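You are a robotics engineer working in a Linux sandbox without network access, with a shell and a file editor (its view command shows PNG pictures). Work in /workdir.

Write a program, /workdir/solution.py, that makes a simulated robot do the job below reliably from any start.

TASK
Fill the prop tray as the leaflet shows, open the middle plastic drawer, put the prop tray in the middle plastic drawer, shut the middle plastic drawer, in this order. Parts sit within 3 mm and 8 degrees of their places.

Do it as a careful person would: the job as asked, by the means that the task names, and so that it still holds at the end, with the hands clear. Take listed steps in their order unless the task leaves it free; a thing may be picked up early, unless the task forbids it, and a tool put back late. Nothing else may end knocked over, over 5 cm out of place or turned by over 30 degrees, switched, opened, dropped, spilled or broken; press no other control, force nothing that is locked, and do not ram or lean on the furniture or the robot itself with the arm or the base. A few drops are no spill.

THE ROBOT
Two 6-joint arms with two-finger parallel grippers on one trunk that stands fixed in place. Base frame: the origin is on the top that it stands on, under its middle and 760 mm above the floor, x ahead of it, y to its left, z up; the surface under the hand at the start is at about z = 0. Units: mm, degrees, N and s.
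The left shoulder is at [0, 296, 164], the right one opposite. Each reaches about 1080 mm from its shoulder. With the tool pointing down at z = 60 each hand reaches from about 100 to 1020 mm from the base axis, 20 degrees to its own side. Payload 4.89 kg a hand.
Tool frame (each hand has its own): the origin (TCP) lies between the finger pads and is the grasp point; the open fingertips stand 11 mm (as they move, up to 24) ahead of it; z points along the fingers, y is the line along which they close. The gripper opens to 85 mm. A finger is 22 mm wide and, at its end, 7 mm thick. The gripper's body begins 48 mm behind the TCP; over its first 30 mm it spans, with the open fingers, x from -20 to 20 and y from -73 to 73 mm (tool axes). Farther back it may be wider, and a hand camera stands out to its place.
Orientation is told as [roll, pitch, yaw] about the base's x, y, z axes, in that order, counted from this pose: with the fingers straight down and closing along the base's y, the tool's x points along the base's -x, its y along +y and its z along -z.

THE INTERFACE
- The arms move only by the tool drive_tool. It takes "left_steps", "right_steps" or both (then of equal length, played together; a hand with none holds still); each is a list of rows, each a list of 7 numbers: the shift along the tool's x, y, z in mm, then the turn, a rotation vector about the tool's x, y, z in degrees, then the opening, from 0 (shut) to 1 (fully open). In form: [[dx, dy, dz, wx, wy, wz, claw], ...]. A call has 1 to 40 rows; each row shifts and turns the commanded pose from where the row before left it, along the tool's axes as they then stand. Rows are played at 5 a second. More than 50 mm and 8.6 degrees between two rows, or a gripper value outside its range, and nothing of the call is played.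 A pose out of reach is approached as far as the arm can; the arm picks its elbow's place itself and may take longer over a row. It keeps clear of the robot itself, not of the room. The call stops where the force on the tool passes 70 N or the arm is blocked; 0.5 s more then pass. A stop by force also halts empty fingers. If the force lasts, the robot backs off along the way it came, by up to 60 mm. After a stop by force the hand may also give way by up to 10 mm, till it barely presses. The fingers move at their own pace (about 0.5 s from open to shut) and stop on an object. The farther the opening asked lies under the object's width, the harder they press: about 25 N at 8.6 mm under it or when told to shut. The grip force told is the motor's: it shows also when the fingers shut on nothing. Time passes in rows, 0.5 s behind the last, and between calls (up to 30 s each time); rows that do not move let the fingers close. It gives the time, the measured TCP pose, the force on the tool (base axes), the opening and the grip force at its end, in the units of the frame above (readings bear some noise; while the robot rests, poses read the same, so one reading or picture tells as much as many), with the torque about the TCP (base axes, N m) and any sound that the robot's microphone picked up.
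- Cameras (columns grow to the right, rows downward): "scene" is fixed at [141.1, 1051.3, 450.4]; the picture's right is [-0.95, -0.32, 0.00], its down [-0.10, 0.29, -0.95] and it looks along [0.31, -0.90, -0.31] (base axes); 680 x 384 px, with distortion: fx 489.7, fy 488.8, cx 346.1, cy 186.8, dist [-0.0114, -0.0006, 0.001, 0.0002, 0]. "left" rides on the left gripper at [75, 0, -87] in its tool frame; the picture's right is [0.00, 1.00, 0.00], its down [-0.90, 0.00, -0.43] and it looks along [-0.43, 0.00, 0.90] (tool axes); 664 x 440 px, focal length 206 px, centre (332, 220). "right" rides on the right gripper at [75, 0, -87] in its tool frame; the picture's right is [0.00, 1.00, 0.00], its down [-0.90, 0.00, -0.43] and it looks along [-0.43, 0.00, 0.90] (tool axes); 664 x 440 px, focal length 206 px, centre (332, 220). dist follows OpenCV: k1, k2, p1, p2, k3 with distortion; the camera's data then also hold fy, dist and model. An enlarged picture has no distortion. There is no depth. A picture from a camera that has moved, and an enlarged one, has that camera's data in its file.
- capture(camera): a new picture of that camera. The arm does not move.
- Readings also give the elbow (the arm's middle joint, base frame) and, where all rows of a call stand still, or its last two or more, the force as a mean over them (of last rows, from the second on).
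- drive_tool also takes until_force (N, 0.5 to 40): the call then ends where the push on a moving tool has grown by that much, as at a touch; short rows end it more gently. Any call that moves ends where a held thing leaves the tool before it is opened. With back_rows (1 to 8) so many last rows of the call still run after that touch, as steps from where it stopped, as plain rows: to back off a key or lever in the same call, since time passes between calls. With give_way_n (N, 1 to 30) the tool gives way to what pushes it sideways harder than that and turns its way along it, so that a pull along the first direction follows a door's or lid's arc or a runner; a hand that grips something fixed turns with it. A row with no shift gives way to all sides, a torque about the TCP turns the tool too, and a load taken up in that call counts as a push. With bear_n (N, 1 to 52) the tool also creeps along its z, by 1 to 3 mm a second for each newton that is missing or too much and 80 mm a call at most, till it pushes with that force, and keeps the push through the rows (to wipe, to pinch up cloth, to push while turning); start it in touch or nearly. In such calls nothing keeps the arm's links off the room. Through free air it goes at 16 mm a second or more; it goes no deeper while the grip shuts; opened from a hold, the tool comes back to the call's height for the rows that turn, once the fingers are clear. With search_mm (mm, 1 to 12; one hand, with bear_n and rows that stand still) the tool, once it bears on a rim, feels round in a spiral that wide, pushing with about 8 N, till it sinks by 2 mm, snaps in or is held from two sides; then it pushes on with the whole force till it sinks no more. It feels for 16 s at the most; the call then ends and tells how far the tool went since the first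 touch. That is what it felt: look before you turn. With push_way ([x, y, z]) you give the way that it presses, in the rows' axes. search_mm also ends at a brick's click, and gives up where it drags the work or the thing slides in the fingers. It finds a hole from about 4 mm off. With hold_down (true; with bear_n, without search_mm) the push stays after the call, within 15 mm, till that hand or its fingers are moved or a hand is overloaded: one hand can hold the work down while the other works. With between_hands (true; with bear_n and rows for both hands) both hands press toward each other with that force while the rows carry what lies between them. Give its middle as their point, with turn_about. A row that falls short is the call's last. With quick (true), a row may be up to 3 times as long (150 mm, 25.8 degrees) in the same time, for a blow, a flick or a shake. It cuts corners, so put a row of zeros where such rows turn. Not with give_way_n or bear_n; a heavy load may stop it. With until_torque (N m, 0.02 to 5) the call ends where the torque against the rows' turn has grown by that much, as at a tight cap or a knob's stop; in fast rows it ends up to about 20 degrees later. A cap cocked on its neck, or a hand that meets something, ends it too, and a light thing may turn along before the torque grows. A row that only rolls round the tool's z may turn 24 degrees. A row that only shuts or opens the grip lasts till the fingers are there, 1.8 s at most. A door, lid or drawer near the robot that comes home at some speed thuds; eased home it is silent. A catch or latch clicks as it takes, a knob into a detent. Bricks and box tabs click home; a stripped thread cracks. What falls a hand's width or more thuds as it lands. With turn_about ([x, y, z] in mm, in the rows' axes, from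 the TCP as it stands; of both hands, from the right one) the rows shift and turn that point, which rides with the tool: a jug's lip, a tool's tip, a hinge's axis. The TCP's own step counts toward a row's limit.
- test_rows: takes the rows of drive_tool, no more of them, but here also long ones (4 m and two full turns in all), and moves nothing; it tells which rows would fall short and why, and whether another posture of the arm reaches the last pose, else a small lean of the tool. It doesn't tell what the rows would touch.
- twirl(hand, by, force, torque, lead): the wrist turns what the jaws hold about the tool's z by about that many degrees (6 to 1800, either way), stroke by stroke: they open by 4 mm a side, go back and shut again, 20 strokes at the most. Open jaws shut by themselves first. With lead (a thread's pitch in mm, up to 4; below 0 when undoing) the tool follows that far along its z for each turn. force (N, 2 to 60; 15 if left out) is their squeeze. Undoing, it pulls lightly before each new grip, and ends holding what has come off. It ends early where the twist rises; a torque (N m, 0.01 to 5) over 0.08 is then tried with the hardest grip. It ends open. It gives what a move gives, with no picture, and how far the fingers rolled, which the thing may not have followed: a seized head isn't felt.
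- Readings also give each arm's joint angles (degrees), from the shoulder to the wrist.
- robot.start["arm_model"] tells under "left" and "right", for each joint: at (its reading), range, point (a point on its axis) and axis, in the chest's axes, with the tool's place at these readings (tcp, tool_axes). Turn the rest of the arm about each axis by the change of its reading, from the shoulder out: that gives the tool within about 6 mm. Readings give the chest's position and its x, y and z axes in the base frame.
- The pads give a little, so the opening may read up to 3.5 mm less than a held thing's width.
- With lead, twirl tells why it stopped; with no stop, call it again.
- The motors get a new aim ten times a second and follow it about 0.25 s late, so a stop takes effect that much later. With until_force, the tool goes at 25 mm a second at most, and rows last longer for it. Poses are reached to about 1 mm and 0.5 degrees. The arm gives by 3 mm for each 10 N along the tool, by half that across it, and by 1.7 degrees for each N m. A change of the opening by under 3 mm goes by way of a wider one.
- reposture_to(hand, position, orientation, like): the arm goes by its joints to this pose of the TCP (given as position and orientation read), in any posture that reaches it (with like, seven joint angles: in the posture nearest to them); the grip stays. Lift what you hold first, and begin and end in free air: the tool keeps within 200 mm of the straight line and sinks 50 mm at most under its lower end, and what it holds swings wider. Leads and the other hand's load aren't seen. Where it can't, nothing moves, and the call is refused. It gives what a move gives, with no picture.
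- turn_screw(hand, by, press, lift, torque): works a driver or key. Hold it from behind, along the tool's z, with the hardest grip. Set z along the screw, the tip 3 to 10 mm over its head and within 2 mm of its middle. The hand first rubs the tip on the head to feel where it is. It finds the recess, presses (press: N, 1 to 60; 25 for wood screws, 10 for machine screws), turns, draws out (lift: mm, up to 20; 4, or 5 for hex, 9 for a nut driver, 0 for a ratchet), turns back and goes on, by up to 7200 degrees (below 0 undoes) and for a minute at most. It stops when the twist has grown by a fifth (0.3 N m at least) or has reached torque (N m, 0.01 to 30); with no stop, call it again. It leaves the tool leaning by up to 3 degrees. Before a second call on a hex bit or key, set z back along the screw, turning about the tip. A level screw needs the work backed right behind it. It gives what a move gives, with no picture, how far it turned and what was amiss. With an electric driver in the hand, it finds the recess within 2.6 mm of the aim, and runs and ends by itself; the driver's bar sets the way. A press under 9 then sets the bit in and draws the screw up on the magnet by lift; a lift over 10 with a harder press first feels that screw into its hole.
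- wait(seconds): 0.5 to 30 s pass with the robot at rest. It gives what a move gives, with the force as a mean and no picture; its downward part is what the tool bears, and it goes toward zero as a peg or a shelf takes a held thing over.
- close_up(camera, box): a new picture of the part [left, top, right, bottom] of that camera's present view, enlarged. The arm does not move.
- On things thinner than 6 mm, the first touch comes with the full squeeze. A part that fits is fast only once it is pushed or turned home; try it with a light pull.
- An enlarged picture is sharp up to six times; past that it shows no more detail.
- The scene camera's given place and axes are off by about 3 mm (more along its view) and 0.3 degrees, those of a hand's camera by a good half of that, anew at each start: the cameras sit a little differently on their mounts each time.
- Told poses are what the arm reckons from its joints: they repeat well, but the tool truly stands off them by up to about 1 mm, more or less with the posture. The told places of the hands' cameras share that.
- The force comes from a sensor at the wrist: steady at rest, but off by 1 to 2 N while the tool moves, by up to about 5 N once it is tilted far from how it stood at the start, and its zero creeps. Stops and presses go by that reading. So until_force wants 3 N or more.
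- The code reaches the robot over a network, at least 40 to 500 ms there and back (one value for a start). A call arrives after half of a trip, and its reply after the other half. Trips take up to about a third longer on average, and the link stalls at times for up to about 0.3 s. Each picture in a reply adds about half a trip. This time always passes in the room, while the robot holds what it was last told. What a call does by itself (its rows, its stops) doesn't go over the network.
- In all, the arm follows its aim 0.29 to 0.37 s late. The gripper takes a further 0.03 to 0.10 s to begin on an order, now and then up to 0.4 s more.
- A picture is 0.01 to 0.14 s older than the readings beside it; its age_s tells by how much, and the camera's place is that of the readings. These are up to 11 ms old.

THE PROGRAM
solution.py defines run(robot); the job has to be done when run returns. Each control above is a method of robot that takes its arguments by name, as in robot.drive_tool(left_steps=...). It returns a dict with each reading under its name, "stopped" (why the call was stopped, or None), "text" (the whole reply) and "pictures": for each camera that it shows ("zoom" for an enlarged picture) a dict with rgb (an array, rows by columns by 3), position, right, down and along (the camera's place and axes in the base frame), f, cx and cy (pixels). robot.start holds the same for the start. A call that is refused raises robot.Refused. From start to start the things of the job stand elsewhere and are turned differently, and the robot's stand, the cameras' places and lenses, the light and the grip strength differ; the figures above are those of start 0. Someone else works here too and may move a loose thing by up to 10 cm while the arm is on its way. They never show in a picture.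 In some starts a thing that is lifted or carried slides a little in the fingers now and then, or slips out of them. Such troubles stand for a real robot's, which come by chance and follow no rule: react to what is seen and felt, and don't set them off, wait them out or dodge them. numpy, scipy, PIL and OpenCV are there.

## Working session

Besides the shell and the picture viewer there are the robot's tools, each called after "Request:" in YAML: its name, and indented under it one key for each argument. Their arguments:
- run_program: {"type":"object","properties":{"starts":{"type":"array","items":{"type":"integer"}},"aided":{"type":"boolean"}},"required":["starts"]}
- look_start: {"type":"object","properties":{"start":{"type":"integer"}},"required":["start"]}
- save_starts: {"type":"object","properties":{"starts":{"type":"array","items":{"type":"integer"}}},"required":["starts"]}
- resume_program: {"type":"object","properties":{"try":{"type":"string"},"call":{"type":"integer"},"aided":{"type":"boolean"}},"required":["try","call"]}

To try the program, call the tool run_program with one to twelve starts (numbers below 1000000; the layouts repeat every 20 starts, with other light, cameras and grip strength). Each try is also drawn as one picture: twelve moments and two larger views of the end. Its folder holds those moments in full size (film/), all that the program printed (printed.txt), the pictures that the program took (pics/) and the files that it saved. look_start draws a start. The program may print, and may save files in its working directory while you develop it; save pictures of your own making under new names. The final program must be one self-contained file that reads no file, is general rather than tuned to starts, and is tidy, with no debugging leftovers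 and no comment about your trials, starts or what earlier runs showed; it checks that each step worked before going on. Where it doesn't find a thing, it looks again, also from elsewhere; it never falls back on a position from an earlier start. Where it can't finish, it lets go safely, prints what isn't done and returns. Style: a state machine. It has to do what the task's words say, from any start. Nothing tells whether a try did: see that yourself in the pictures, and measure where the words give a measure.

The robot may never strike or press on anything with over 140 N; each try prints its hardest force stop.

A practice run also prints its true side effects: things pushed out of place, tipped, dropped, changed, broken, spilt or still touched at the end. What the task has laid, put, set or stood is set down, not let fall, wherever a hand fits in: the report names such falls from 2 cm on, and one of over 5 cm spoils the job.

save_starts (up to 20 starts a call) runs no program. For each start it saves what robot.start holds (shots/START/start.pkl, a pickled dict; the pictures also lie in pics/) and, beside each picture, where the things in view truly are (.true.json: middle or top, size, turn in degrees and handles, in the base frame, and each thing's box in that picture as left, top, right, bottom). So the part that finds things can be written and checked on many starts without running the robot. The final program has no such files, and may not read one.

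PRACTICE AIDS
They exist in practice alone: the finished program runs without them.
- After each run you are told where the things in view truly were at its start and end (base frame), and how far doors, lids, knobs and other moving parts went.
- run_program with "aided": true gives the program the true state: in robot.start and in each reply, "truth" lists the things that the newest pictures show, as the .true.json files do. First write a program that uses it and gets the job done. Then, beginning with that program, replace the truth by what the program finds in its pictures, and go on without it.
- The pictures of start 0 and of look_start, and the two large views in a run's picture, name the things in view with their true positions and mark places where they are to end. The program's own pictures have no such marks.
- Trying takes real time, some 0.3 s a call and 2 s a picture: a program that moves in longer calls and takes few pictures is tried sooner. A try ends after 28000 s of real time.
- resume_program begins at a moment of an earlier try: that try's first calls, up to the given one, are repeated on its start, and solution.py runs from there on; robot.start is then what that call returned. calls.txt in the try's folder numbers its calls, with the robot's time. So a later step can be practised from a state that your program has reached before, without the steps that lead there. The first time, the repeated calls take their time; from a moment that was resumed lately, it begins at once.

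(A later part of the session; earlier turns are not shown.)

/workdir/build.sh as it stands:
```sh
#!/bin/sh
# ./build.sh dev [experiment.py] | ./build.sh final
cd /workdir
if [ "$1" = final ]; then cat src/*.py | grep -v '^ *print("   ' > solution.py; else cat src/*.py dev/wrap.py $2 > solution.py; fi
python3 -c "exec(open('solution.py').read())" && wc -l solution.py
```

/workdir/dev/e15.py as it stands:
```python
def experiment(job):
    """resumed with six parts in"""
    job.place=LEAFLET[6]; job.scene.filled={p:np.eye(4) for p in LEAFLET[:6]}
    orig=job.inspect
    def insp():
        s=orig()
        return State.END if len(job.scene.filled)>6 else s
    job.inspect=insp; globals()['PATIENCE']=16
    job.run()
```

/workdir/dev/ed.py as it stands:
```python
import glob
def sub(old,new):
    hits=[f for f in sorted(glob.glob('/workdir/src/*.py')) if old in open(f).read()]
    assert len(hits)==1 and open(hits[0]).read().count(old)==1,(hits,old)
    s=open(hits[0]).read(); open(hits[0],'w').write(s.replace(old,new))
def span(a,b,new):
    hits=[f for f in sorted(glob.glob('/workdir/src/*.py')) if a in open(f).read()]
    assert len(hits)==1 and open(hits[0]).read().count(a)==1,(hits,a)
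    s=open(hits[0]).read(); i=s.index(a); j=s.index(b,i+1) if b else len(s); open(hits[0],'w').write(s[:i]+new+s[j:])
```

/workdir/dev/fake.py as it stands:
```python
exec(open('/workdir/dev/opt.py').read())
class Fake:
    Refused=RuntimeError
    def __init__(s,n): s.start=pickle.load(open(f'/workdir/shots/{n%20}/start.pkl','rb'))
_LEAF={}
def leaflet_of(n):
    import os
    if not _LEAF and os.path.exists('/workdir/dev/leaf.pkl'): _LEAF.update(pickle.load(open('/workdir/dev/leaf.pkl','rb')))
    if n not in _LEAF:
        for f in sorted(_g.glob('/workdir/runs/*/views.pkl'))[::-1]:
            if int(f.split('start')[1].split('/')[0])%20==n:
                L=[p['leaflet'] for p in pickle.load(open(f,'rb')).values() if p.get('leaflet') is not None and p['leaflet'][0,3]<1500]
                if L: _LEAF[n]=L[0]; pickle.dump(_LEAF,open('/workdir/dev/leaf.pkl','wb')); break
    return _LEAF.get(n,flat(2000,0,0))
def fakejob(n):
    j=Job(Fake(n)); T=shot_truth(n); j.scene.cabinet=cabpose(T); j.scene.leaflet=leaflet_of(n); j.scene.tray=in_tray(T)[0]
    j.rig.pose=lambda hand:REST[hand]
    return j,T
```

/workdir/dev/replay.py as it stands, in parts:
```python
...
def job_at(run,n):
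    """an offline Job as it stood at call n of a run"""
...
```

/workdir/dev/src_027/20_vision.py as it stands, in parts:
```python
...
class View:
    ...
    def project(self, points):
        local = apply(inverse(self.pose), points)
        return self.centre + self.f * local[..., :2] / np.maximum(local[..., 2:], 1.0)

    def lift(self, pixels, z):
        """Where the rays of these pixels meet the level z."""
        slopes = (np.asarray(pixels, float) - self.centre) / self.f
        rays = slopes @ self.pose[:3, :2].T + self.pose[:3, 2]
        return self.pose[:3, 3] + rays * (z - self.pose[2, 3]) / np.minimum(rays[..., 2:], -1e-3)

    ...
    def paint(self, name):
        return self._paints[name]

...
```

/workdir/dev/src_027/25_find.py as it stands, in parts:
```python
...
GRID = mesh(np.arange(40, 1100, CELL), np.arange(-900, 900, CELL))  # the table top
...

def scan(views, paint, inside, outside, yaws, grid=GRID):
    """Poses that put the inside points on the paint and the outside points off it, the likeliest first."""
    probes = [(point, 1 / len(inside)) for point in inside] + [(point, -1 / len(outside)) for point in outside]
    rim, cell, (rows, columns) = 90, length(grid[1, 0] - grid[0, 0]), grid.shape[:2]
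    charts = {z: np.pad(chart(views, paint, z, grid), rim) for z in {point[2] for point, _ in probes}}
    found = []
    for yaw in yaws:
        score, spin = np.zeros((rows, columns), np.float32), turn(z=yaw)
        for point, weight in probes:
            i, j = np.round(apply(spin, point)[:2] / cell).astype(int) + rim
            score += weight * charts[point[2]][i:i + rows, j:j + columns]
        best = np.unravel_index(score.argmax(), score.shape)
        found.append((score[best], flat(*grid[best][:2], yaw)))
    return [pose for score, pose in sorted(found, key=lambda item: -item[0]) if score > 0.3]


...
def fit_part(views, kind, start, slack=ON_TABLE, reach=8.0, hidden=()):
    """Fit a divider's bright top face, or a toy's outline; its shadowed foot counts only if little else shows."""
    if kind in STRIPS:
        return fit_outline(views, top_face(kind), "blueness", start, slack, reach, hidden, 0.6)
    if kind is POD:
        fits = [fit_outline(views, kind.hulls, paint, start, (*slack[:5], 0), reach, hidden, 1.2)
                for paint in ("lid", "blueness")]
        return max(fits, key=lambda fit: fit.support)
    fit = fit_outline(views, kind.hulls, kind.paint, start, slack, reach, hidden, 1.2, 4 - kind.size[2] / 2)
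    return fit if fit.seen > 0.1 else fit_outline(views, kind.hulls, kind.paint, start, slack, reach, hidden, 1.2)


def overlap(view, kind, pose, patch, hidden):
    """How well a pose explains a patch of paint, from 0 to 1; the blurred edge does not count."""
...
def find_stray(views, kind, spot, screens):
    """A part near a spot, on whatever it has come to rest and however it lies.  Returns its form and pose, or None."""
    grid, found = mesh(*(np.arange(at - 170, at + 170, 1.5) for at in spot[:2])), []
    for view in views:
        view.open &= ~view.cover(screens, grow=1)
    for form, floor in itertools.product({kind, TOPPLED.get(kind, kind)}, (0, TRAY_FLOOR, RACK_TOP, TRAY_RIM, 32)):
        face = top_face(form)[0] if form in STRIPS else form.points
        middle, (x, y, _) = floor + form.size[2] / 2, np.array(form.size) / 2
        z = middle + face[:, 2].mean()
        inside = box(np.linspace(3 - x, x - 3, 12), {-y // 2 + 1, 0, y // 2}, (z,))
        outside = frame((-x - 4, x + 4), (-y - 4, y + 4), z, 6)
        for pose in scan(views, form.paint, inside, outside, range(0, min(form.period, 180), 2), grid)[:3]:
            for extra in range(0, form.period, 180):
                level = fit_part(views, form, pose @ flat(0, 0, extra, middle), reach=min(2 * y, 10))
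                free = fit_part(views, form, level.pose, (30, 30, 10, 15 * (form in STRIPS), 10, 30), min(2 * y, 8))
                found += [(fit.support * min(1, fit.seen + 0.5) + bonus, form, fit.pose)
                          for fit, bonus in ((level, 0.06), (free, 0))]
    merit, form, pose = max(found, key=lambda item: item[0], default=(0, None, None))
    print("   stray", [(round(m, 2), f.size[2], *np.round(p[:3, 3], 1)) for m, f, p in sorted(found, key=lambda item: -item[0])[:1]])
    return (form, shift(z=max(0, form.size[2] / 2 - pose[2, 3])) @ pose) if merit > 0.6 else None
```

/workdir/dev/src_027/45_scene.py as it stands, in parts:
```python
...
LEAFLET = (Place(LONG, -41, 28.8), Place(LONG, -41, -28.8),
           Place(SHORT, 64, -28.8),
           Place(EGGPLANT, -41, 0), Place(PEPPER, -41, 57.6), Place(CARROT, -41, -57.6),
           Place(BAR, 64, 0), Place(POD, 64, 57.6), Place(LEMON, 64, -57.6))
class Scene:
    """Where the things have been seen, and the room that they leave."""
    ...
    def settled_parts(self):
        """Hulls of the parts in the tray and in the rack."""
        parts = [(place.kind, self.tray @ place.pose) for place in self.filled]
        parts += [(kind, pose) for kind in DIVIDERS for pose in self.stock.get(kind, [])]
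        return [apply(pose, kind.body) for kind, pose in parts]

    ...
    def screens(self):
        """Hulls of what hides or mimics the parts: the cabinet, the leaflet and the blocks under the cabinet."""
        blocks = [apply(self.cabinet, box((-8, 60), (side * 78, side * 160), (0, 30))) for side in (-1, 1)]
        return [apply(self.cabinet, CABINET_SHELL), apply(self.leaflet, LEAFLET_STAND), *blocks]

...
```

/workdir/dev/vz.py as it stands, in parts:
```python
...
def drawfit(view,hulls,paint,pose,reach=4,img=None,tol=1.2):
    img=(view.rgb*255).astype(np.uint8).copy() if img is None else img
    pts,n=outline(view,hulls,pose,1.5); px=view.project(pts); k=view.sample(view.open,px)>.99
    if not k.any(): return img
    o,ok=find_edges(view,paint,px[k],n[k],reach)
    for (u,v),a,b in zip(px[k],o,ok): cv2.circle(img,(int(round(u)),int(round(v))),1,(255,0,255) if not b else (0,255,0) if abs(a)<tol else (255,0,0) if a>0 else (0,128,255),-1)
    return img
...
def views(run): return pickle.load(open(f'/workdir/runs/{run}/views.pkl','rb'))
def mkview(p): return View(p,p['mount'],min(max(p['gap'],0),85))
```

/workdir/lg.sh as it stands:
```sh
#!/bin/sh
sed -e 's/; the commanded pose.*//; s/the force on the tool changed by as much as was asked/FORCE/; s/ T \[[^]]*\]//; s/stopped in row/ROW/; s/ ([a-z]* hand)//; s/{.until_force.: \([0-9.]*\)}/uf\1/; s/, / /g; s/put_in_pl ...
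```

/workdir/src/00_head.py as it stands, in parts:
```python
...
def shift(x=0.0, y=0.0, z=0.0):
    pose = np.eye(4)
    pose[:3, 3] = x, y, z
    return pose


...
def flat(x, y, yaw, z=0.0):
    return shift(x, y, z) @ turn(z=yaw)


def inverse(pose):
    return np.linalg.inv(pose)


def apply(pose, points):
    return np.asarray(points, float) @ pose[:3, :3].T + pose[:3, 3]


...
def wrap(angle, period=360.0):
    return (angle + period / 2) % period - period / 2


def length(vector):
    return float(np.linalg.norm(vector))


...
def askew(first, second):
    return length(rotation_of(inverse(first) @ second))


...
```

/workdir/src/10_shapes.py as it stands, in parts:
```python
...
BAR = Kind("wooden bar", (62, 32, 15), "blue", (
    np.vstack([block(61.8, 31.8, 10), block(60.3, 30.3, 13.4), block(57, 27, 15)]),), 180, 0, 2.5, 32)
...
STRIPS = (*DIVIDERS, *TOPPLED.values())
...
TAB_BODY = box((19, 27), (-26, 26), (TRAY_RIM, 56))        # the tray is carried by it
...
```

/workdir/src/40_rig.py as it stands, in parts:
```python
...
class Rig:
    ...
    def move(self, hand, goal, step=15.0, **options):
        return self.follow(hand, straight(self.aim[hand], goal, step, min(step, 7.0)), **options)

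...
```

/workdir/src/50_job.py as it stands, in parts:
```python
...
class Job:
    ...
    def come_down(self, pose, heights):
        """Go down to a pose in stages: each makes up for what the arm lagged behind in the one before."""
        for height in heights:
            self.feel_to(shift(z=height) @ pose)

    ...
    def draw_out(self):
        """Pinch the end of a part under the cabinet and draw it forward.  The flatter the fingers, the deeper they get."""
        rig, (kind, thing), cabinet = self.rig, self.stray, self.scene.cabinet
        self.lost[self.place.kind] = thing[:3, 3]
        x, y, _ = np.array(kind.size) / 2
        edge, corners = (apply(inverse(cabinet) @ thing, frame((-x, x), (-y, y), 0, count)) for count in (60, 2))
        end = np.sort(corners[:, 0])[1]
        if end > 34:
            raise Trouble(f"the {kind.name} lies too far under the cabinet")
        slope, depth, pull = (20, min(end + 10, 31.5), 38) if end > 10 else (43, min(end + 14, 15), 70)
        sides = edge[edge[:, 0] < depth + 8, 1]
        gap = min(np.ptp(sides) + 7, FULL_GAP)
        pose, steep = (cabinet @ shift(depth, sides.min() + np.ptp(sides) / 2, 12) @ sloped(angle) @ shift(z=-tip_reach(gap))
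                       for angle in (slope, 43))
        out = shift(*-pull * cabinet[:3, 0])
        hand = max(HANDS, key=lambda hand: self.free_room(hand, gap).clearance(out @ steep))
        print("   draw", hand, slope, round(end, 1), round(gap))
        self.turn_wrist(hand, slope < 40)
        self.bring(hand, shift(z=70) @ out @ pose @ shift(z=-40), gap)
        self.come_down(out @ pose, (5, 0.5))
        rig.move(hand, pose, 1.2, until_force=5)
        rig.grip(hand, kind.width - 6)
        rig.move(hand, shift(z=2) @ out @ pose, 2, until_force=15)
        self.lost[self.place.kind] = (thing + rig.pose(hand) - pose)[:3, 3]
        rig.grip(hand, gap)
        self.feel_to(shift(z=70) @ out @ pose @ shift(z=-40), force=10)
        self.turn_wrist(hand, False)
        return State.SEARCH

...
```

```bash
cd /workdir && ./lg.sh 030_start32 | grep -v '^     off' | sed -n 42,125p | sed 's/experiment\///' | grep -v 'survey\|search/bring'
```

```text
   stray [(0.75 15 np.float64(650.9) np.float64(-393.0) np.float64(7.5))]
   state PICK
   state DRAW_OUT
   draw right 20 29.6 61
#27 521.5 draw_out/turn_wrist/bring/travel r n33  [519.8 -99.1 419.5] [39.9 -0.2 0.1] F [-1.6 0.1 -0.3] gap 85.0 0.0 
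#29 526.2 draw_out/bring/grip r n2  [580.1 -60.4 479.8] [0.8 80.0 -124.3] F [-3.3 -0.5 -1.7] gap 61.2 0.0 
#30 532.9 draw_out/bring/travel r n29  [565.5 -333.5 102.0] [0.3 69.9 142.2] F [-2.6 -1.5 -3.8] gap 61.2 0.0 
#31 537.3 draw_out/come_down/feel_to r n18 uf5.0 [595.6 -357.3 23.0] [0.4 69.8 142.3] F [-2.6 -0.9 -3.4] gap 61.2 0.1 
#32 538.6 draw_out/come_down/feel_to r n1 uf5.0 [596.2 -357.1 21.0] [0.3 69.7 142.2] F [-2.4 -2.0 -3.4] gap 61.2 0.1 ROW 1: FORCE
DRAW_OUT: ROW 1: FORCE
   state RECOVER
#33 540.1 recover/grip r n2  [596.2 -357.1 21.0] [0.3 69.7 142.2] F [-2.6 -1.5 -3.4] gap 65.1 0.1 
#34 542.8 recover/glide r n7 uf15 [566.9 -334.4 34.8] [0.3 69.7 142.3] F [-1.4 -1.4 -4.4] gap 65.1 0.0 
#35 546.5 recover/glide r n10 uf15 [566.4 -334.3 100.1] [0.3 69.7 142.2] F [-3.1 -1.4 -3.7] gap 65.1 0.0 
#36 548.0 recover/turn_wrist/bring/grip r n2  [566.4 -334.4 99.9] [0.3 69.7 142.2] F [-2.3 -0.9 -4.1] gap 85.0 0.0 
#37 554.6 recover/turn_wrist/bring/travel r n29  [578.2 -59.5 479.5] [0.9 79.9 -124.0] F [-3.8 -0.7 -1.7] gap 85.0 0.0 
   state SEARCH
#41 pic search
#44 pic search
#46 pic search
   stray [(0.72 15 np.float64(637.5) np.float64(-409.6) np.float64(7.5))]
   state PICK
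   state DRAW_OUT
   draw right 20 30.7 62
#47 593.9 draw_out/turn_wrist/bring/travel r n33  [519.4 -99.8 420.1] [39.9 -0.2 0.0] F [-1.9 -0.3 0.1] gap 85.0 0.0 
#49 598.7 draw_out/bring/grip r n2  [579.8 -59.8 479.9] [-1.1 80.0 -126.2] F [-4.2 -0.8 -2.1] gap 62.0 0.1 
#50 605.4 draw_out/bring/travel r n29  [562.2 -342.6 103.0] [-0.3 70.1 141.9] F [-2.0 -0.9 -3.0] gap 62.0 0.1 
#51 609.8 draw_out/come_down/feel_to r n18 uf5.0 [591.4 -364.9 23.0] [-0.2 70.1 141.9] F [-2.1 -1.2 -3.3] gap 62.0 0.1 
#52 611.0 draw_out/come_down/feel_to r n1 uf5.0 [591.8 -364.9 21.3] [-0.1 69.9 142.0] F [-1.9 -1.2 -3.1] gap 62.0 0.1 ROW 1: FORCE
DRAW_OUT: ROW 1: FORCE
   state RECOVER
#53 612.3 recover/grip r n2  [591.7 -364.9 21.4] [-0.1 69.9 142.0] F [-2.1 -1.1 -3.9] gap 65.9 0.1 
#54 615.1 recover/glide r n8 uf15 [562.2 -341.8 34.8] [-0.1 69.9 142.0] F [-1.6 -0.5 -4.1] gap 65.9 0.1 
#55 618.8 recover/glide r n10 uf15 [561.0 -342.1 100.2] [-0.1 69.9 142.0] F [-2.6 0.0 -3.8] gap 65.9 0.1 
#56 620.3 recover/turn_wrist/bring/grip r n2  [561.0 -342.1 100.2] [-0.1 69.9 142.0] F [-3.0 -0.5 -4.1] gap 85.0 0.1 
#57 627.0 recover/turn_wrist/bring/travel r n29  [578.1 -58.5 479.0] [2.1 79.7 -122.8] F [-2.9 -0.8 -2.0] gap 85.0 0.1 
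   state SEARCH
#61 pic search
#64 pic search
#66 pic search
   stray [(0.67 15 np.float64(637.4) np.float64(-410.2) np.float64(7.5))]
   state PICK
   state DRAW_OUT
   draw right 20 31.6 63
#67 666.7 draw_out/turn_wrist/bring/travel r n33  [520.6 -98.4 418.3] [39.8 0.1 0.4] F [-1.9 0.1 0.4] gap 85.0 0.1 
#69 671.4 draw_out/bring/grip r n2  [580.3 -60.5 480.3] [1.1 80.0 -123.9] F [-3.5 -0.6 -1.6] gap 63.2 0.1 
#70 678.1 draw_out/bring/travel r n29  [559.0 -341.8 101.5] [0.5 69.5 142.4] F [-1.8 -1.0 -3.2] gap 63.2 0.0 
#71 682.5 draw_out/come_down/feel_to r n18 uf5.0 [589.7 -365.1 24.1] [0.5 69.5 142.5] F [-2.3 -0.9 -4.1] gap 63.2 0.1 
#72 684.0 draw_out/come_down/feel_to r n1 uf5.0 [589.8 -365.7 20.4] [0.4 69.3 142.3] F [-0.4 -1.8 -2.5] gap 63.2 0.0 ROW 1: FORCE
DRAW_OUT: ROW 1: FORCE
   state RECOVER
#73 685.4 recover/grip r n2  [589.7 -365.6 20.8] [0.0 69.6 142.0] F [-2.3 -0.7 0.0] gap 67.1 0.0 
#74 688.2 recover/glide r n8 uf15 [559.5 -342.1 34.1] [-0.2 70.0 141.8] F [-1.8 -1.6 -4.5] gap 67.1 0.1 
#75 692.0 recover/glide r n10 uf15 [559.7 -342.2 99.1] [-0.2 70.0 141.8] F [-3.6 -0.6 -3.5] gap 67.1 0.1 
#76 693.4 recover/turn_wrist/bring/grip r n2  [559.7 -342.2 99.0] [-0.2 70.0 141.8] F [-2.7 -0.9 -3.8] gap 85.0 0.0 
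#77 700.1 recover/turn_wrist/bring/travel r n29  [577.9 -60.0 478.4] [1.3 80.0 -123.8] F [-3.1 0.1 -2.1] gap 85.0 0.0 
   state SEARCH
#81 pic search
#84 pic search
#86 pic search
   stray [(0.61 15 np.float64(637.1) np.float64(-411.1) np.float64(8.6))]
   state WITHDRAW
#87 739.8 withdraw/park/travel r n30  [401.1 -379.7 400.2] [-0.2 -0.1 -0.1] F [-0.9 0.3 -0.9] gap 85.0 0.0 
Not done: the wooden bar is not in its place; the coffee pod is not in its place; the lemon is not in its place; the tray is not in the drawer
  cpu 17.237525626
```

```bash
cd /workdir && grep '^#\(3[0-3]\|5[1-3]\|7[0-4]\) ' runs/030_start32/log.txt | sed 's/experiment.draw_out//' | cut -c1-190; cat > dev/t44.py <<'E'
exec(open('/workdir/dev/replay.py').read())
j,V=job_at('030_start32',46); sc=j.scene; j.place=LEAFLET[6]
vs=[mkview(V[k]) for k in (41,44,46)]
st=find_stray(vs,BAR,np.array([650,-393,0]),sc.screens()); print(six(st[1]), six(inverse(sc.cabinet)@st[1]))
ims=[]
for T in (st[1],flat(649,-392,5,7.5)):
    f=fit_part(vs,BAR,T); print(six(f.pose),f.support,f.seen)
    row=[]
    for v in vs:
        im=drawfit(v,BAR.hulls,'blue',f.pose)
        u,w=np.round(v.project(np.array([640,-395,5.]))).astype(int)
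        row.append(cv2.resize(im[w-50:w+50,u-80:u+80],None,fx=4,fy=4,interpolation=cv2.INTER_NEAREST))
    ims.append(np.hstack(row))
cv2.imwrite('v/a.png',np.vstack(ims)[...,::-1])
E
python3 dev/t44.py
```

```text
#30 532.9 /bring/travel r n29  [565.5, -333.5, 102.0] [0.3, 69.9, 142.2] F [-2.6, -1.5, -3.8] T [-0.31, -0.52, 0.38] gap 61.2 0.0 
#31 537.3 /come_down/feel_to r n18 {'until_force': 5.0} [595.6, -357.3, 23.0] [0.4, 69.8, 142.3] F [-2.6, -0.9, -3.4] T [-0.3, -0.47, 0.32] gap 61.2 0.1 
#32 538.6 /come_down/feel_to r n1 {'until_force': 5.0} [596.2, -357.1, 21.0] [0.3, 69.7, 142.2] F [-2.4, -2.0, -3.4] T [-0.26, -0.49, 0.42] gap 61.2 0.1 stopped in row 1 (right hand): the fo
#33 540.1 experiment/recover/grip r n2  [596.2, -357.1, 21.0] [0.3, 69.7, 142.2] F [-2.6, -1.5, -3.4] T [-0.29, -0.48, 0.38] gap 65.1 0.1 
#51 609.8 /come_down/feel_to r n18 {'until_force': 5.0} [591.4, -364.9, 23.0] [-0.2, 70.1, 141.9] F [-2.1, -1.2, -3.3] T [-0.27, -0.44, 0.31] gap 62.0 0.1 
#52 611.0 /come_down/feel_to r n1 {'until_force': 5.0} [591.8, -364.9, 21.3] [-0.1, 69.9, 142.0] F [-1.9, -1.2, -3.1] T [-0.27, -0.46, 0.29] gap 62.0 0.1 stopped in row 1 (right hand): the f
#53 612.3 experiment/recover/grip r n2  [591.7, -364.9, 21.4] [-0.1, 69.9, 142.0] F [-2.1, -1.1, -3.9] T [-0.34, -0.51, 0.31] gap 65.9 0.1 
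#70 678.1 /bring/travel r n29  [559.0, -341.8, 101.5] [0.5, 69.5, 142.4] F [-1.8, -1.0, -3.2] T [-0.26, -0.41, 0.26] gap 63.2 0.0 
#71 682.5 /come_down/feel_to r n18 {'until_force': 5.0} [589.7, -365.1, 24.1] [0.5, 69.5, 142.5] F [-2.3, -0.9, -4.1] T [-0.37, -0.54, 0.29] gap 63.2 0.1 
#72 684.0 /come_down/feel_to r n1 {'until_force': 5.0} [589.8, -365.7, 20.4] [0.4, 69.3, 142.3] F [-0.4, -1.8, -2.5] T [-0.23, -0.38, 0.22] gap 63.2 0.0 stopped in row 1 (right hand): the fo
#73 685.4 experiment/recover/grip r n2  [589.7, -365.6, 20.8] [0.0, 69.6, 142.0] F [-2.3, -0.7, 0.0] T [-0.13, -0.16, 0.25] gap 67.1 0.0 
#74 688.2 experiment/recover/glide r n8 {'until_force': 15} [559.5, -342.1, 34.1] [-0.2, 70.0, 141.8] F [-1.8, -1.6, -4.5] T [-0.35, -0.57, 0.32] gap 67.1 0.1 
   stray [(0.06, 15, np.float64(513.0), np.float64(-234.5), np.float64(7.5))]Traceback (most recent call last):
  File "/workdir/dev/t44.py", line 4, in <module>
    st=find_stray(vs,BAR,np.array([650,-393,0]),sc.screens()); print(six(st[1]), six(inverse(sc.cabinet)@st[1]))
                                                                         ~~^^^
TypeError: 'NoneType' object is not subscriptable
```

View /workdir/v/a.png

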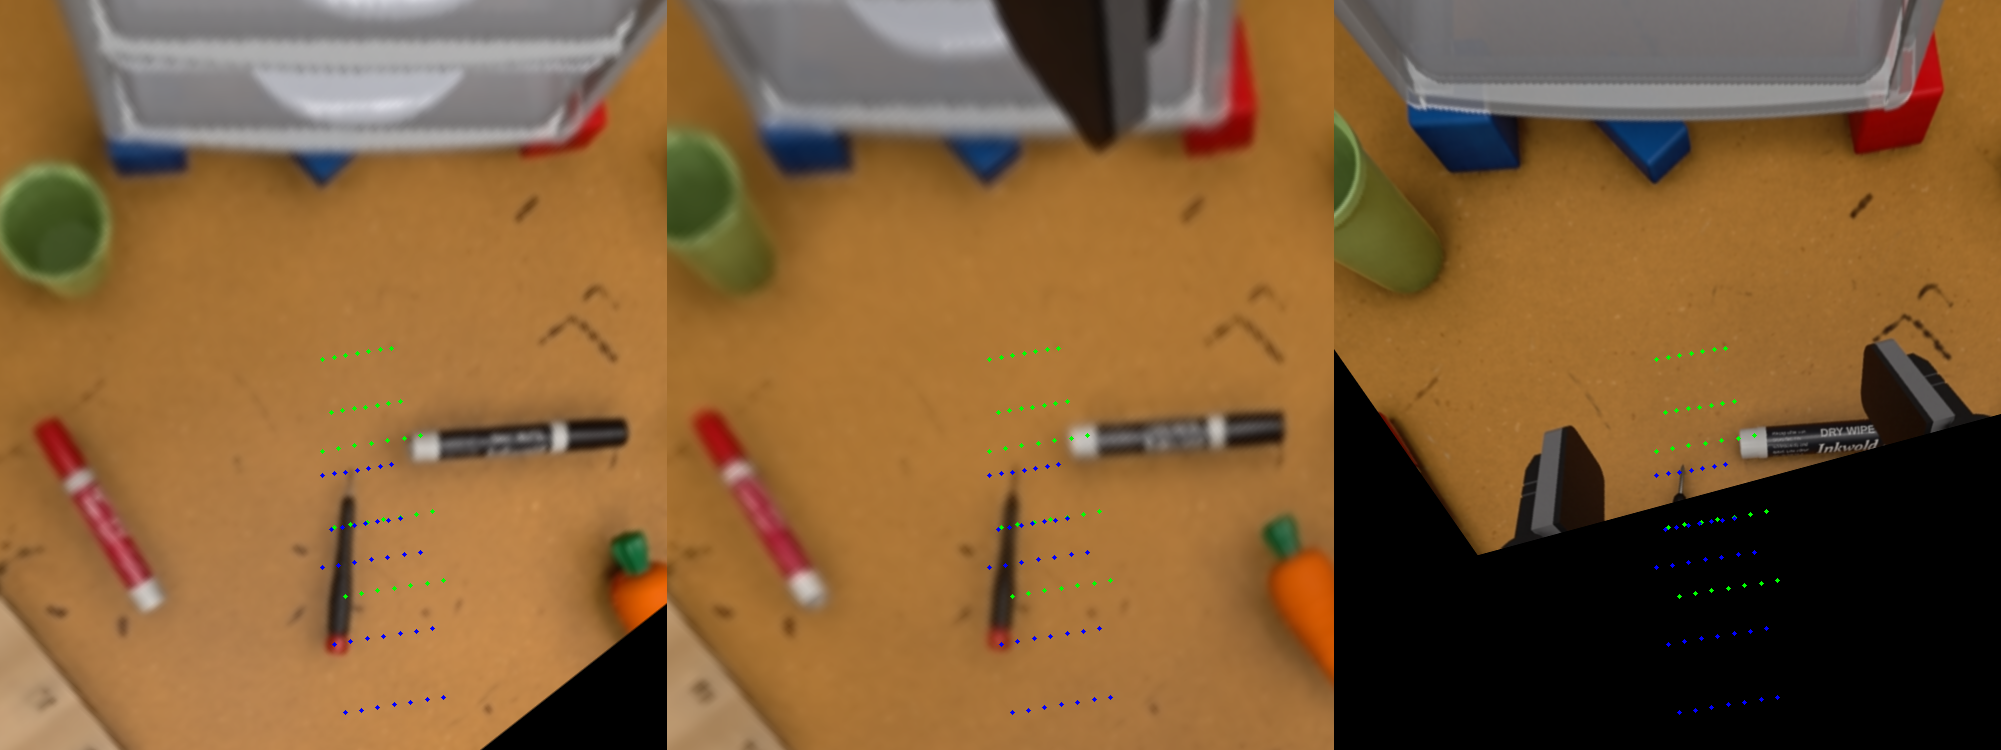

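```bash
cd /workdir && python3 - <<'E'
exec(open('dev/ed.py').read())
sub("def scan(views, paint, inside, outside, yaws, grid=GRID):","def scan(views, paint, inside, outside, yaws, grid=GRID, least=0.3):")
sub("if score > 0.3]","if score > least]")
span("        for pose in scan(views, form.paint, inside, outside, range(0, min","    merit, form, pose = max",'''        yaws = range(0, min(form.period, 180), 2)
        starts = [pose for quarter in (yaws[:45], yaws[45:])
                  for pose in scan(views, form.paint, inside, outside, quarter, grid, 0.1)[:2]]
        for pose, extra in itertools.product(starts, range(0, form.period, 180)):
            level = fit_part(views, form, pose @ flat(0, 0, extra, middle), reach=min(2 * y, 10))
            free = fit_part(views, form, level.pose, (30, 30, 10, 15 * (form in STRIPS), 10, 30), min(2 * y, 8))
            found += [(fit.support * min(1, fit.seen + 0.5) + bonus, form, fit.pose)
                      for fit, bonus in ((level, 0.06), (free, 0))]
''')
sub("(20, min(end + 10, 31.5), 38)","(22.5, min(end + 10, 28), 35)")
sub('''        self.come_down(out @ pose, (5, 0.5))
        rig.move(hand, pose, 1.2, until_force=5)
''','''        self.come_down(out @ pose, (8, 3))
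        rig.move(hand, shift(*-8 * cabinet[:3, 0]) @ pose, 1.5, until_force=10)
        rig.move(hand, pose, 0.7, until_force=5)
''')
E
python3 dev/t44.py
```

```text
   stray [(0.51, 15, np.float64(637.7), np.float64(-412.8), np.float64(7.5))]Traceback (most recent call last):
  File "/workdir/dev/t44.py", line 4, in <module>
    st=find_stray(vs,BAR,np.array([650,-393,0]),sc.screens()); print(six(st[1]), six(inverse(sc.cabinet)@st[1]))
                                                                         ~~^^^
TypeError: 'NoneType' object is not subscriptable
```

View /workdir/v/a.png

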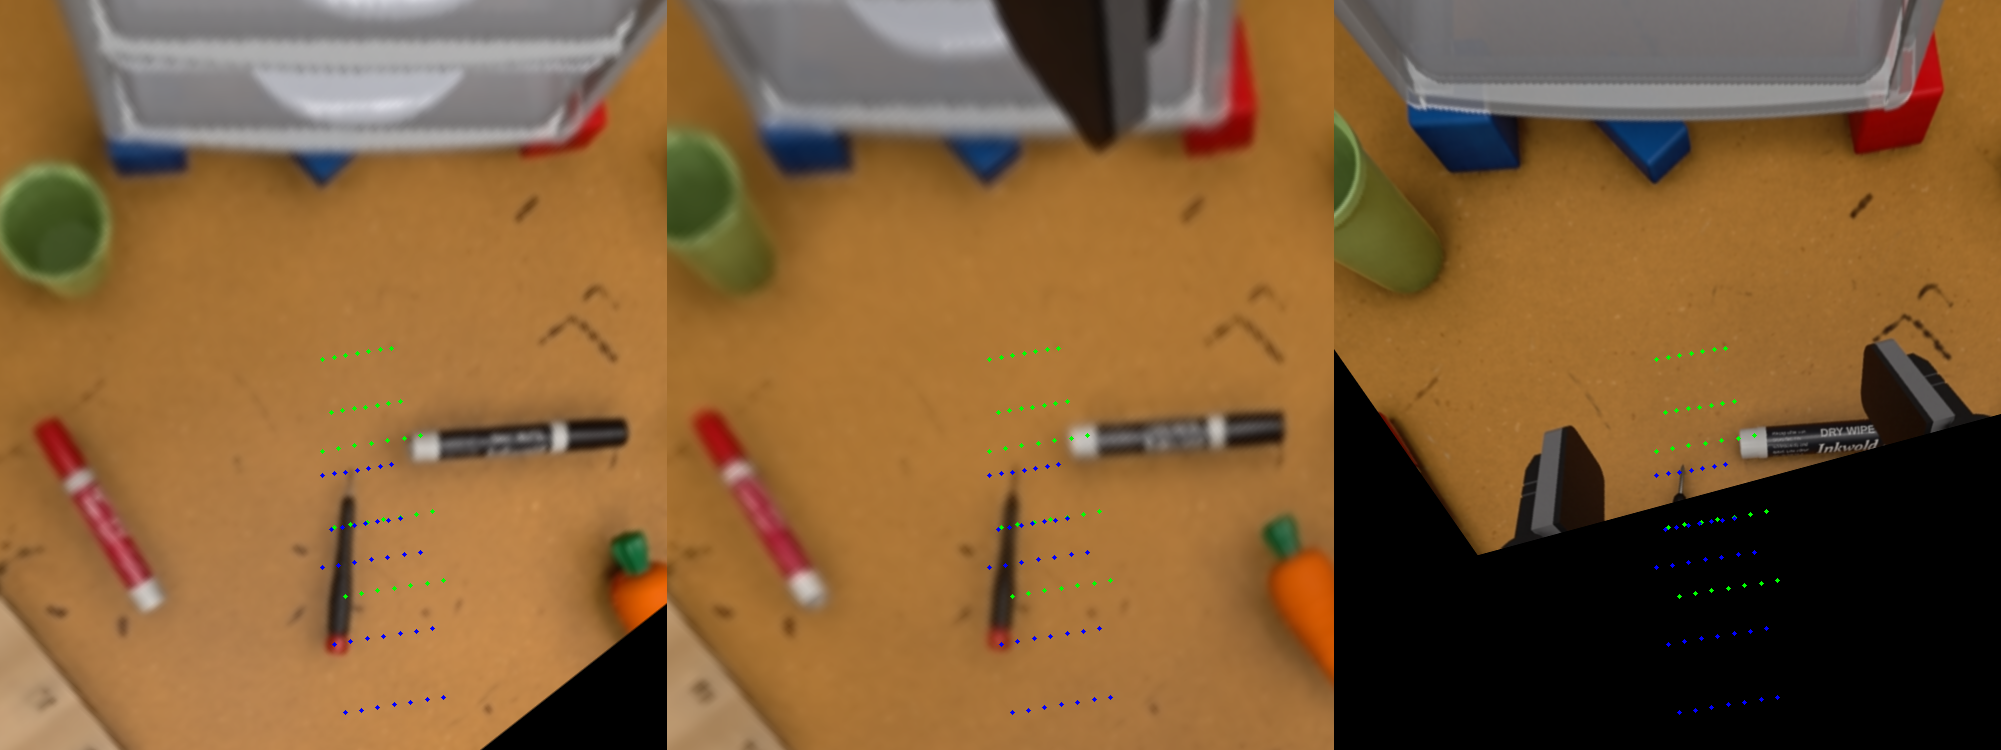

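```bash
cd /workdir && cat > dev/t44.py <<'E'
exec(open('/workdir/dev/replay.py').read())
j,V=job_at('030_start32',46); sc=j.scene; j.place=LEAFLET[6]
vs=[mkview(V[k]) for k in (41,44,46)]
st=find_stray(vs,BAR,np.array([650,-393,0]),sc.screens())
f=fit_part(vs,BAR,flat(649,-392,5,7.5)); print(six(f.pose),f.support,f.seen)
row=[]
for v in vs:
    u,w=np.round(v.project(np.array([640,-395,5.]))).astype(int)
    m=(np.dstack([~v.open,v.paint('violet'),v.paint('blue')])*200).astype(np.uint8)
    row.append(np.vstack([cv2.resize(im[w-35:w+45,u-70:u+70],None,fx=3,fy=3,interpolation=cv2.INTER_NEAREST) for im in (drawfit(v,BAR.hulls,'blue',f.pose),m)]))
cv2.imwrite('v/a.png',np.hstack(row)[...,::-1])
E
python3 dev/t44.py
```

```text
   stray [(0.51, 15, np.float64(637.7), np.float64(-412.8), np.float64(7.5))]
[ 651.02 -393.04    7.5     0.      0.      5.85] 0.7777777777777778 0.3249097472924188
```

View /workdir/v/a.png

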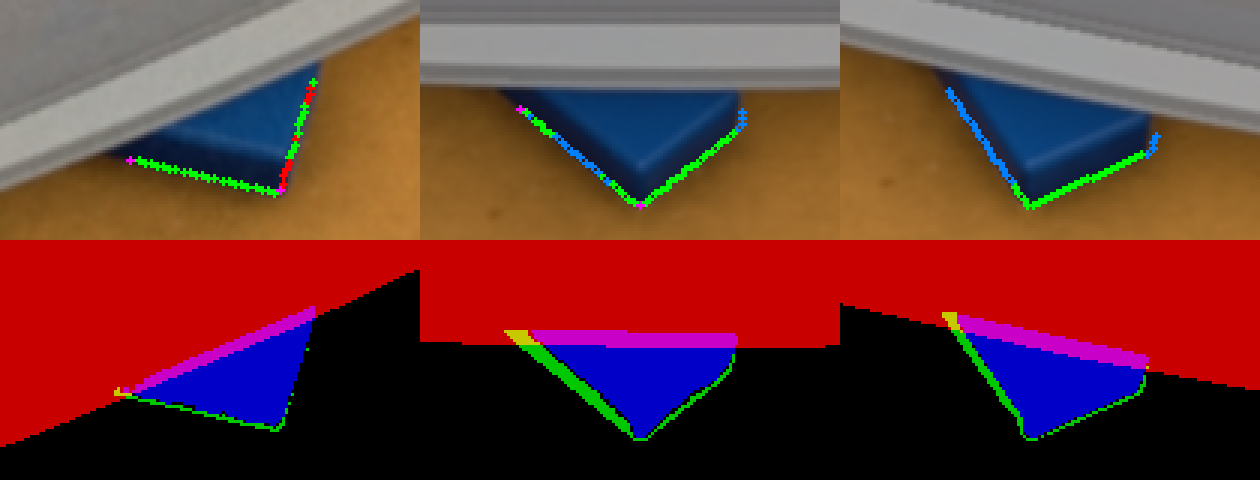

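```bash
cd /workdir && python3 - <<'E'
exec(open('dev/ed.py').read())
sub('''        starts = [pose for quarter in (yaws[:45], yaws[45:])
                  for pose in scan(views, form.paint, inside, outside, quarter, grid, 0.1)[:2]]
        for pose, extra in itertools.product(starts, range(0, form.period, 180)):''','''        poses = scan(views, form.paint, inside, outside, range(0, min(form.period, 180), 2), grid, 0.1)
        starts = poses[:2]
        for pose in poses:
            if all(abs(wrap(askew(pose, start), 180)) > 25 for start in starts):
                starts.append(pose)
        for pose, extra in itertools.product(starts, range(0, form.period, 180)):''')
sub("        yaws = range(0, min(form.period, 180), 2)\n","")
sub("start, slack, reach, hidden, 1.2)\n\n\ndef overlap","start, slack, reach, hidden, 2)\n\n\ndef overlap")
E
cat > dev/t46.py <<'E'
exec(open('/workdir/dev/replay.py').read())
import time,sys
runs=sys.argv[1:] or sorted(f.split('/')[-2] for f in _g.glob('/workdir/runs/*/views.pkl') if int(f.split('/')[-2][:3])>=19)
for run in runs:
    V=views(run); ks=[k for k in V if V[k]['who'].endswith('search')]
    for i in range(0,len(ks)-2,3):
        p=V[ks[i+2]]; sc=Scene(); sc.cabinet,sc.leaflet,sc.tray=p['cabinet'],p['leaflet'],p['tray']; sc.filled={LEAFLET[q]:0 for q in p['filled']}
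        kinds={q.kind.name:q.kind for q in LEAFLET}; sc.stock={kinds[k]:v for k,v in p.get('stock',{}).items()}
        kind=LEAFLET[p['place']].kind; vs=[mkview(V[k]) for k in ks[i:i+3]]
        spot=np.mean([v.lift((332,200),0) for v in vs],axis=0)
        tr=[t for k in ks[i:i+3] for t in V[k]['truth'] or [] if kind.name in t['name'] and length(np.array(t['centre'][:2])-spot[:2])<150]
        t0=time.time(); st=find_stray(vs,kind,spot,[*sc.screens(),*sc.settled_parts(),apply(sc.tray,TAB_BODY)])
        print(run,ks[i],kind.name,st and six(st[1]),{(*t['centre'],t['yaw']) for t in tr},round(time.time()-t0,1))
E
python3 dev/t46.py | sed 's/np.float64//g' | paste - - | cut -c1-250
```

```text
   stray [(1.06, 3, (427.5), (48.9), (1.5))]	019_start25 20 long divider [427.45  48.9    1.5    0.     0.    93.9 ] {(325.0, 4.0, 14.0, -132.0), (428.0, 48.0, 2.0, -86.0)} 6.3
   stray [(1.06, 20, (314.5), (3.8), (14.0))]	019_start25 35 long divider [314.47   3.77  14.     0.     0.    48.12] {(315.0, 3.0, 14.0, -132.0), (410.0, 47.0, 2.0, -83.0)} 6.7
   stray [(1.05, 3, (401.5), (54.9), (1.5))]	019_start25 49 long divider [401.53  54.89   1.5    0.     0.   103.64] {(315.0, 3.0, 14.0, -132.0), (402.0, 54.0, 2.0, -76.0)} 7.1
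   stray [(1.05, 20, (313.7), (3.5), (14.0))]	019_start25 63 long divider [313.72   3.47  14.     0.     0.    48.19] {(399.0, 68.0, 2.0, -76.0), (315.0, 3.0, 14.0, -132.0)} 8.1
   stray [(1.05, 3, (398.7), (69.1), (1.5))]	019_start25 79 long divider [398.75  69.09   1.5    0.     0.   103.68] {(399.0, 68.0, 2.0, -76.0), (315.0, 3.0, 14.0, -132.0)} 7.2
   stray [(1.05, 3, (427.5), (48.8), (1.5))]	020_start25 20 long divider [427.55  48.85   1.5    0.     0.    93.92] {(325.0, 4.0, 14.0, -132.0), (428.0, 48.0, 2.0, -86.0)} 5.8
   stray [(1.04, 3, (425.6), (83.6), (1.5))]	020_start25 34 long divider [425.59  83.56   1.5    0.     0.    93.83] {(325.0, 4.0, 14.0, -132.0), (426.0, 83.0, 2.0, -86.0)} 6.6
   stray [(1.01, 15, (687.1), (-243.1), (7.5))]	021_start33 161 wooden bar [ 687.11 -243.12    7.5     0.      0.     44.76] {(686.0, -243.0, 8.0, -135.0)} 5.4
   stray [(1.03, 44, (199.3), (68.6), (26.0))]	021_start36 207 coffee pod [199.32  68.6   26.     0.     0.     0.  ] {(199.0, 69.0, 26.0, 166.0)} 1.3
   stray [(1.03, 44, (196.7), (69.9), (26.0))]	021_start36 234 coffee pod [196.73  69.87  26.     0.     0.     0.  ] {(197.0, 69.0, 26.0, 98.0)} 0.8
   stray [(1.01, 44, (197.1), (70.4), (26.0))]	021_start36 260 coffee pod [197.12  70.4   26.     0.     0.     0.  ] {(198.0, 69.0, 26.0, 29.0)} 0.7
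   stray [(1.06, 44, (197.0), (70.5), (26.0))]	021_start36 286 coffee pod [196.96  70.48  26.     0.     0.     0.  ] {(198.0, 70.0, 26.0, -40.0)} 0.8
   stray [(1.0, 44, (196.1), (70.4), (26.0))]	021_start36 313 coffee pod [196.06  70.44  26.     0.     0.     0.  ] {(197.0, 69.0, 26.0, -109.0)} 0.6
   stray [(1.0, 45, (462.8), (-465.8), (22.5))]	022_start32 135 pepper [ 462.84 -465.78   22.5    -0.     -0.   -153.69] {(462.0, -466.0, 22.0, -154.0)} 9.0
   stray [(1.04, 20, (504.8), (61.1), (22.0))]	022_start35 77 short divider [504.76  61.13  22.     0.     0.    90.79] {(505.0, 62.0, 22.0, -89.0)} 4.1
   stray [(1.06, 44, (256.5), (313.6), (22.0))]	022_start37 190 coffee pod [256.45 313.61  22.     0.     0.     0.  ] {(257.0, 314.0, 22.0, 108.0)} 0.6
   stray [(0.81, 15, (651.5), (-393.5), (7.5))]	024_start32 21 wooden bar [ 651.53 -393.47    7.5    -0.     -0.   -174.93] {(649.0, -392.0, 8.0, 5.0)} 3.3
   stray [(0.83, 15, (648.4), (-390.2), (11.5))]	024_start32 51 wooden bar [ 648.35 -390.21   11.5    -0.     -0.   -174.65] {(649.0, -392.0, 8.0, 5.0)} 3.1
   stray [(0.81, 15, (651.8), (-393.5), (7.5))]	024_start32 81 wooden bar [ 651.8  -393.52    7.5     0.      0.      5.31] {(649.0, -392.0, 8.0, 5.0)} 2.9
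   stray [(0.81, 15, (651.9), (-393.5), (7.5))]	025_start32 21 wooden bar [ 651.91 -393.47    7.5    -0.     -0.   -174.91] {(649.0, -392.0, 8.0, 5.0)} 3.7
   stray [(0.82, 15, (651.7), (-393.3), (7.5))]	028_start32 21 wooden bar [ 651.72 -393.32    7.5     0.      0.      5.67] {(649.0, -392.0, 8.0, 5.0)} 3.1
   stray [(0.77, 15, (649.0), (-390.3), (11.5))]	029_start32 21 wooden bar [ 648.95 -390.3    11.5     0.      0.      6.21] {(649.0, -392.0, 8.0, 5.0)} 4.2
   stray [(0.06, 15, (461.1), (-320.5), (7.5))]	029_start32 37 wooden bar None {(646.0, -410.0, 8.0, 21.0)} 4.0
   stray [(0.82, 15, (638.8), (-430.8), (7.5))]	029_start32 69 wooden bar [ 638.8  -430.77    7.5     0.      0.    110.89] {(646.0, -410.0, 8.0, 21.0)} 4.3
   stray [(0.77, 15, (649.0), (-390.1), (11.5))]	030_start32 21 wooden bar [ 648.98 -390.08   11.5     0.      0.      6.48] {(649.0, -392.0, 8.0, 5.0)} 4.0
   stray [(0.72, 15, (649.0), (-390.3), (11.5))]	030_start32 41 wooden bar [ 649.04 -390.34   11.5     0.      0.      6.78] {(649.0, -392.0, 8.0, 5.0)} 4.0
   stray [(0.73, 15, (637.4), (-410.5), (7.5))]	030_start32 61 wooden bar [ 637.38 -410.52    7.5     0.      0.     94.04] {(649.0, -392.0, 8.0, 5.0)} 3.2
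   stray [(0.74, 15, (651.1), (-393.4), (7.5))]	030_start32 81 wooden bar [ 651.14 -393.45    7.5     0.      0.      5.89] {(649.0, -392.0, 8.0, 5.0)} 4.1
```

```bash
cd /workdir && python3 - <<'E'
exec(open('dev/ed.py').read())
sub("sides = edge[edge[:, 0] < depth + 8, 1]","sides = edge[edge[:, 0] < depth + 5, 1]")
E
./build.sh dev dev/e15.py
```

```text
1940 solution.py
```

Request:
resume_program:
  try: "022_start32"
  call: 225
  aided: true

```text
start 32: the program ran to its end; ended at 739 s after 102 calls; force stops 0; side effects: none; picture: runs/031_start32/film.png
truly, at the start (base frame, mm): prop tray middle [203.0, -91.0, 28.0], turned -132.0 degrees; long divider middle [435.0, -10.0, 22.0], turned -91.0 degrees; long divider middle [480.0, -11.0, 22.0], turned -91.0 degrees; short divider middle [525.0, -11.0, 22.0], turned -91.0 degrees; toy carrot middle [296.0, -373.0, 20.0], turned -12.0 degrees; toy eggplant middle [214.0, -474.0, 16.0], turned 57.0 degrees; toy pepper middle [537.0, -382.0, 22.0], turned -110.0 degrees; toy lemon middle [472.0, -570.0, 25.0], turned 34.0 degrees; flat wooden bar middle [649.0, -392.0, 8.0], turned 5.0 degrees; coffee pod middle [342.0, -480.0, 22.0], turned -53.0 degrees; toy carrot middle [217.0, 200.0, 20.0], turned -159.0 degrees; toy eggplant middle [425.0, 295.0, 16.0], turned -176.0 degrees; toy lemon middle [295.0, 299.0, 25.0], turned 64.0 degrees; coffee pod middle [418.0, 129.0, 22.0], turned 89.0 degrees; middle plastic drawer middle [741.0, -487.0, 136.0], slid to 0.0 (shut 0.0, open 210.0); middle plastic drawer inside top [704.0, -457.0, 122.0], turned -128.0 degrees
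truly, at the end (base frame, mm): prop tray middle [201.0, -95.0, 28.0], turned -132.0 degrees; long divider middle [207.0, -46.0, 14.0], turned -132.0 degrees; long divider middle [250.0, -83.0, 14.0], turned -132.0 degrees; short divider middle [137.0, -124.0, 14.0], turned -132.0 degrees; toy carrot middle [296.0, -373.0, 20.0], turned -12.0 degrees; toy eggplant middle [214.0, -474.0, 16.0], turned 57.0 degrees; toy pepper middle [271.0, -104.0, 26.0], turned -132.0 degrees; toy lemon middle [472.0, -570.0, 25.0], turned 34.0 degrees; flat wooden bar middle [663.0, -405.0, 8.0], turned -10.0 degrees; coffee pod middle [342.0, -480.0, 22.0], turned -53.0 degrees; toy carrot middle [186.0, -27.0, 24.0], turned -132.0 degrees; toy eggplant middle [228.0, -66.0, 20.0], turned -132.0 degrees; toy lemon middle [295.0, 299.0, 25.0], turned 64.0 degrees; coffee pod middle [418.0, 129.0, 22.0], turned 89.0 degrees; middle plastic drawer middle [741.0, -487.0, 136.0], slid to 0.0 (shut 0.0, open 210.0); middle plastic drawer inside top [704.0, -457.0, 122.0], turned -128.0 degrees
truly, parts that move: middle plastic drawer slides from 0 (shut) to 210 (open) mm: 0 at the start, 0 to 0 on the way, 0 at the end; top plastic drawer slides from 0 (shut) to 210 (open) mm: 0 at the start, 0 to 0 on the way, 0 at the end
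PICK: no wooden bar is in sight and in reach
PICK: no wooden bar is in sight and in reach
PICK: no wooden bar is in sight and in reach
Not done: the wooden bar is not in its place; the coffee pod is not in its place; the lemon is not in its place; the tray is not in the drawer
```

```bash
cd /workdir && ./lg.sh 031_start32 | grep -v '^     off' | sed -n 42,135p | sed 's/experiment\///' | grep -v 'survey\|search/bring\|turn_wrist\|sits\|state PICK'
```

```text
   stray [(0.8 15 np.float64(651.6) np.float64(-393.4) np.float64(7.5))]
   state DRAW_OUT
   draw right 22.5 30.0 53
#29 529.1 draw_out/bring/grip r n2  [580.0 -60.2 479.7] [0.9 80.0 -124.1] F [-3.4 0.0 -2.2] gap 53.0 0.0 
#30 535.8 draw_out/bring/travel r n29  [562.5 -335.8 105.1] [-0.1 67.3 141.8] F [-1.5 -1.5 -3.5] gap 53.0 0.0 
#31 540.2 draw_out/come_down/feel_to r n18 uf5.0 [591.9 -359.0 27.1] [0.0 67.3 141.8] F [-1.9 -0.7 -2.7] gap 53.0 0.1 
#32 541.3 draw_out/come_down/feel_to r n1 uf5.0 [592.6 -359.5 22.4] [-0.1 67.3 141.8] F [-2.3 -1.2 -3.6] gap 53.0 0.0 
#33 546.0 draw_out r n19 uf10 [614.1 -376.0 19.3] [0.0 67.3 141.8] F [-2.4 -0.8 -3.4] gap 53.0 0.0 
#34 549.3 draw_out r n12 uf5 [620.4 -380.9 19.8] [0.0 67.3 141.8] F [-2.4 -1.4 -3.3] gap 53.0 0.0 
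#35 550.8 draw_out/grip r n2  [620.4 -380.9 19.8] [0.0 67.3 141.8] F [-2.1 -1.1 -3.9] gap 26.1 0.0 
#36 555.2 draw_out r n18 uf15 [593.5 -360.4 21.8] [-0.1 67.3 141.8] F [-2.6 -0.6 -3.2] gap 26.1 0.0 
#37 556.7 draw_out/grip r n2  [593.5 -360.3 21.7] [0.0 67.3 141.8] F [-2.7 -0.9 -3.0] gap 53.0 0.0 
#38 561.4 draw_out/feel_to r n19 uf10 [564.1 -337.3 105.8] [0.0 67.3 141.8] F [-2.0 -0.9 -3.9] gap 53.0 0.1 
   state SEARCH
#44 pic search ('flat wooden bar' [663.0 -405.0 8.0] -10.0 0) ('marker cap' [590.0 -161.0 10.0] -7.0 0)
#47 pic search
#49 pic search
   stray [(0.06 15 np.float64(486.5) np.float64(-214.2) np.float64(7.5))]
   state SURVEY
   state INSPECT
#68 646.9 insp/inspect/go_over_tray/bring/travel r n18  [234.3 -124.6 160.5] [-0.3 0.0 -40.2] F [-0.7 -0.1 -0.2] gap 85.0 0.1 
#69 pic insp/inspect/locate_tray
   tray [-1.23  0.39  0.07  1.    0.93]
PICK: no wooden bar is in sight and in reach
   state RECOVER
#70 648.7 recover/grip r n2  [234.3 -124.6 160.4] [-0.3 0.0 -40.1] F [-1.0 0.0 0.0] gap 85.0 0.0 
#71 651.4 recover/glide r n7 uf15 [234.3 -124.8 200.1] [-0.3 0.0 -40.1] F [-0.5 0.7 -0.7] gap 85.0 0.1 
   state SEARCH
#74 pic search
#77 pic search
#79 pic search
   stray [(0.06 15 np.float64(469.9) np.float64(-222.8) np.float64(7.5))]
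   state SURVEY
   state INSPECT
#98 730.3 insp/inspect/go_over_tray/bring/travel r n18  [215.7 -53.8 160.2] [-0.1 0.0 69.8] F [-0.3 0.0 -0.7] gap 85.0 0.0 
#99 pic insp/inspect/locate_tray
   tray [-0.69  0.69 -0.03  1.    0.84]
```

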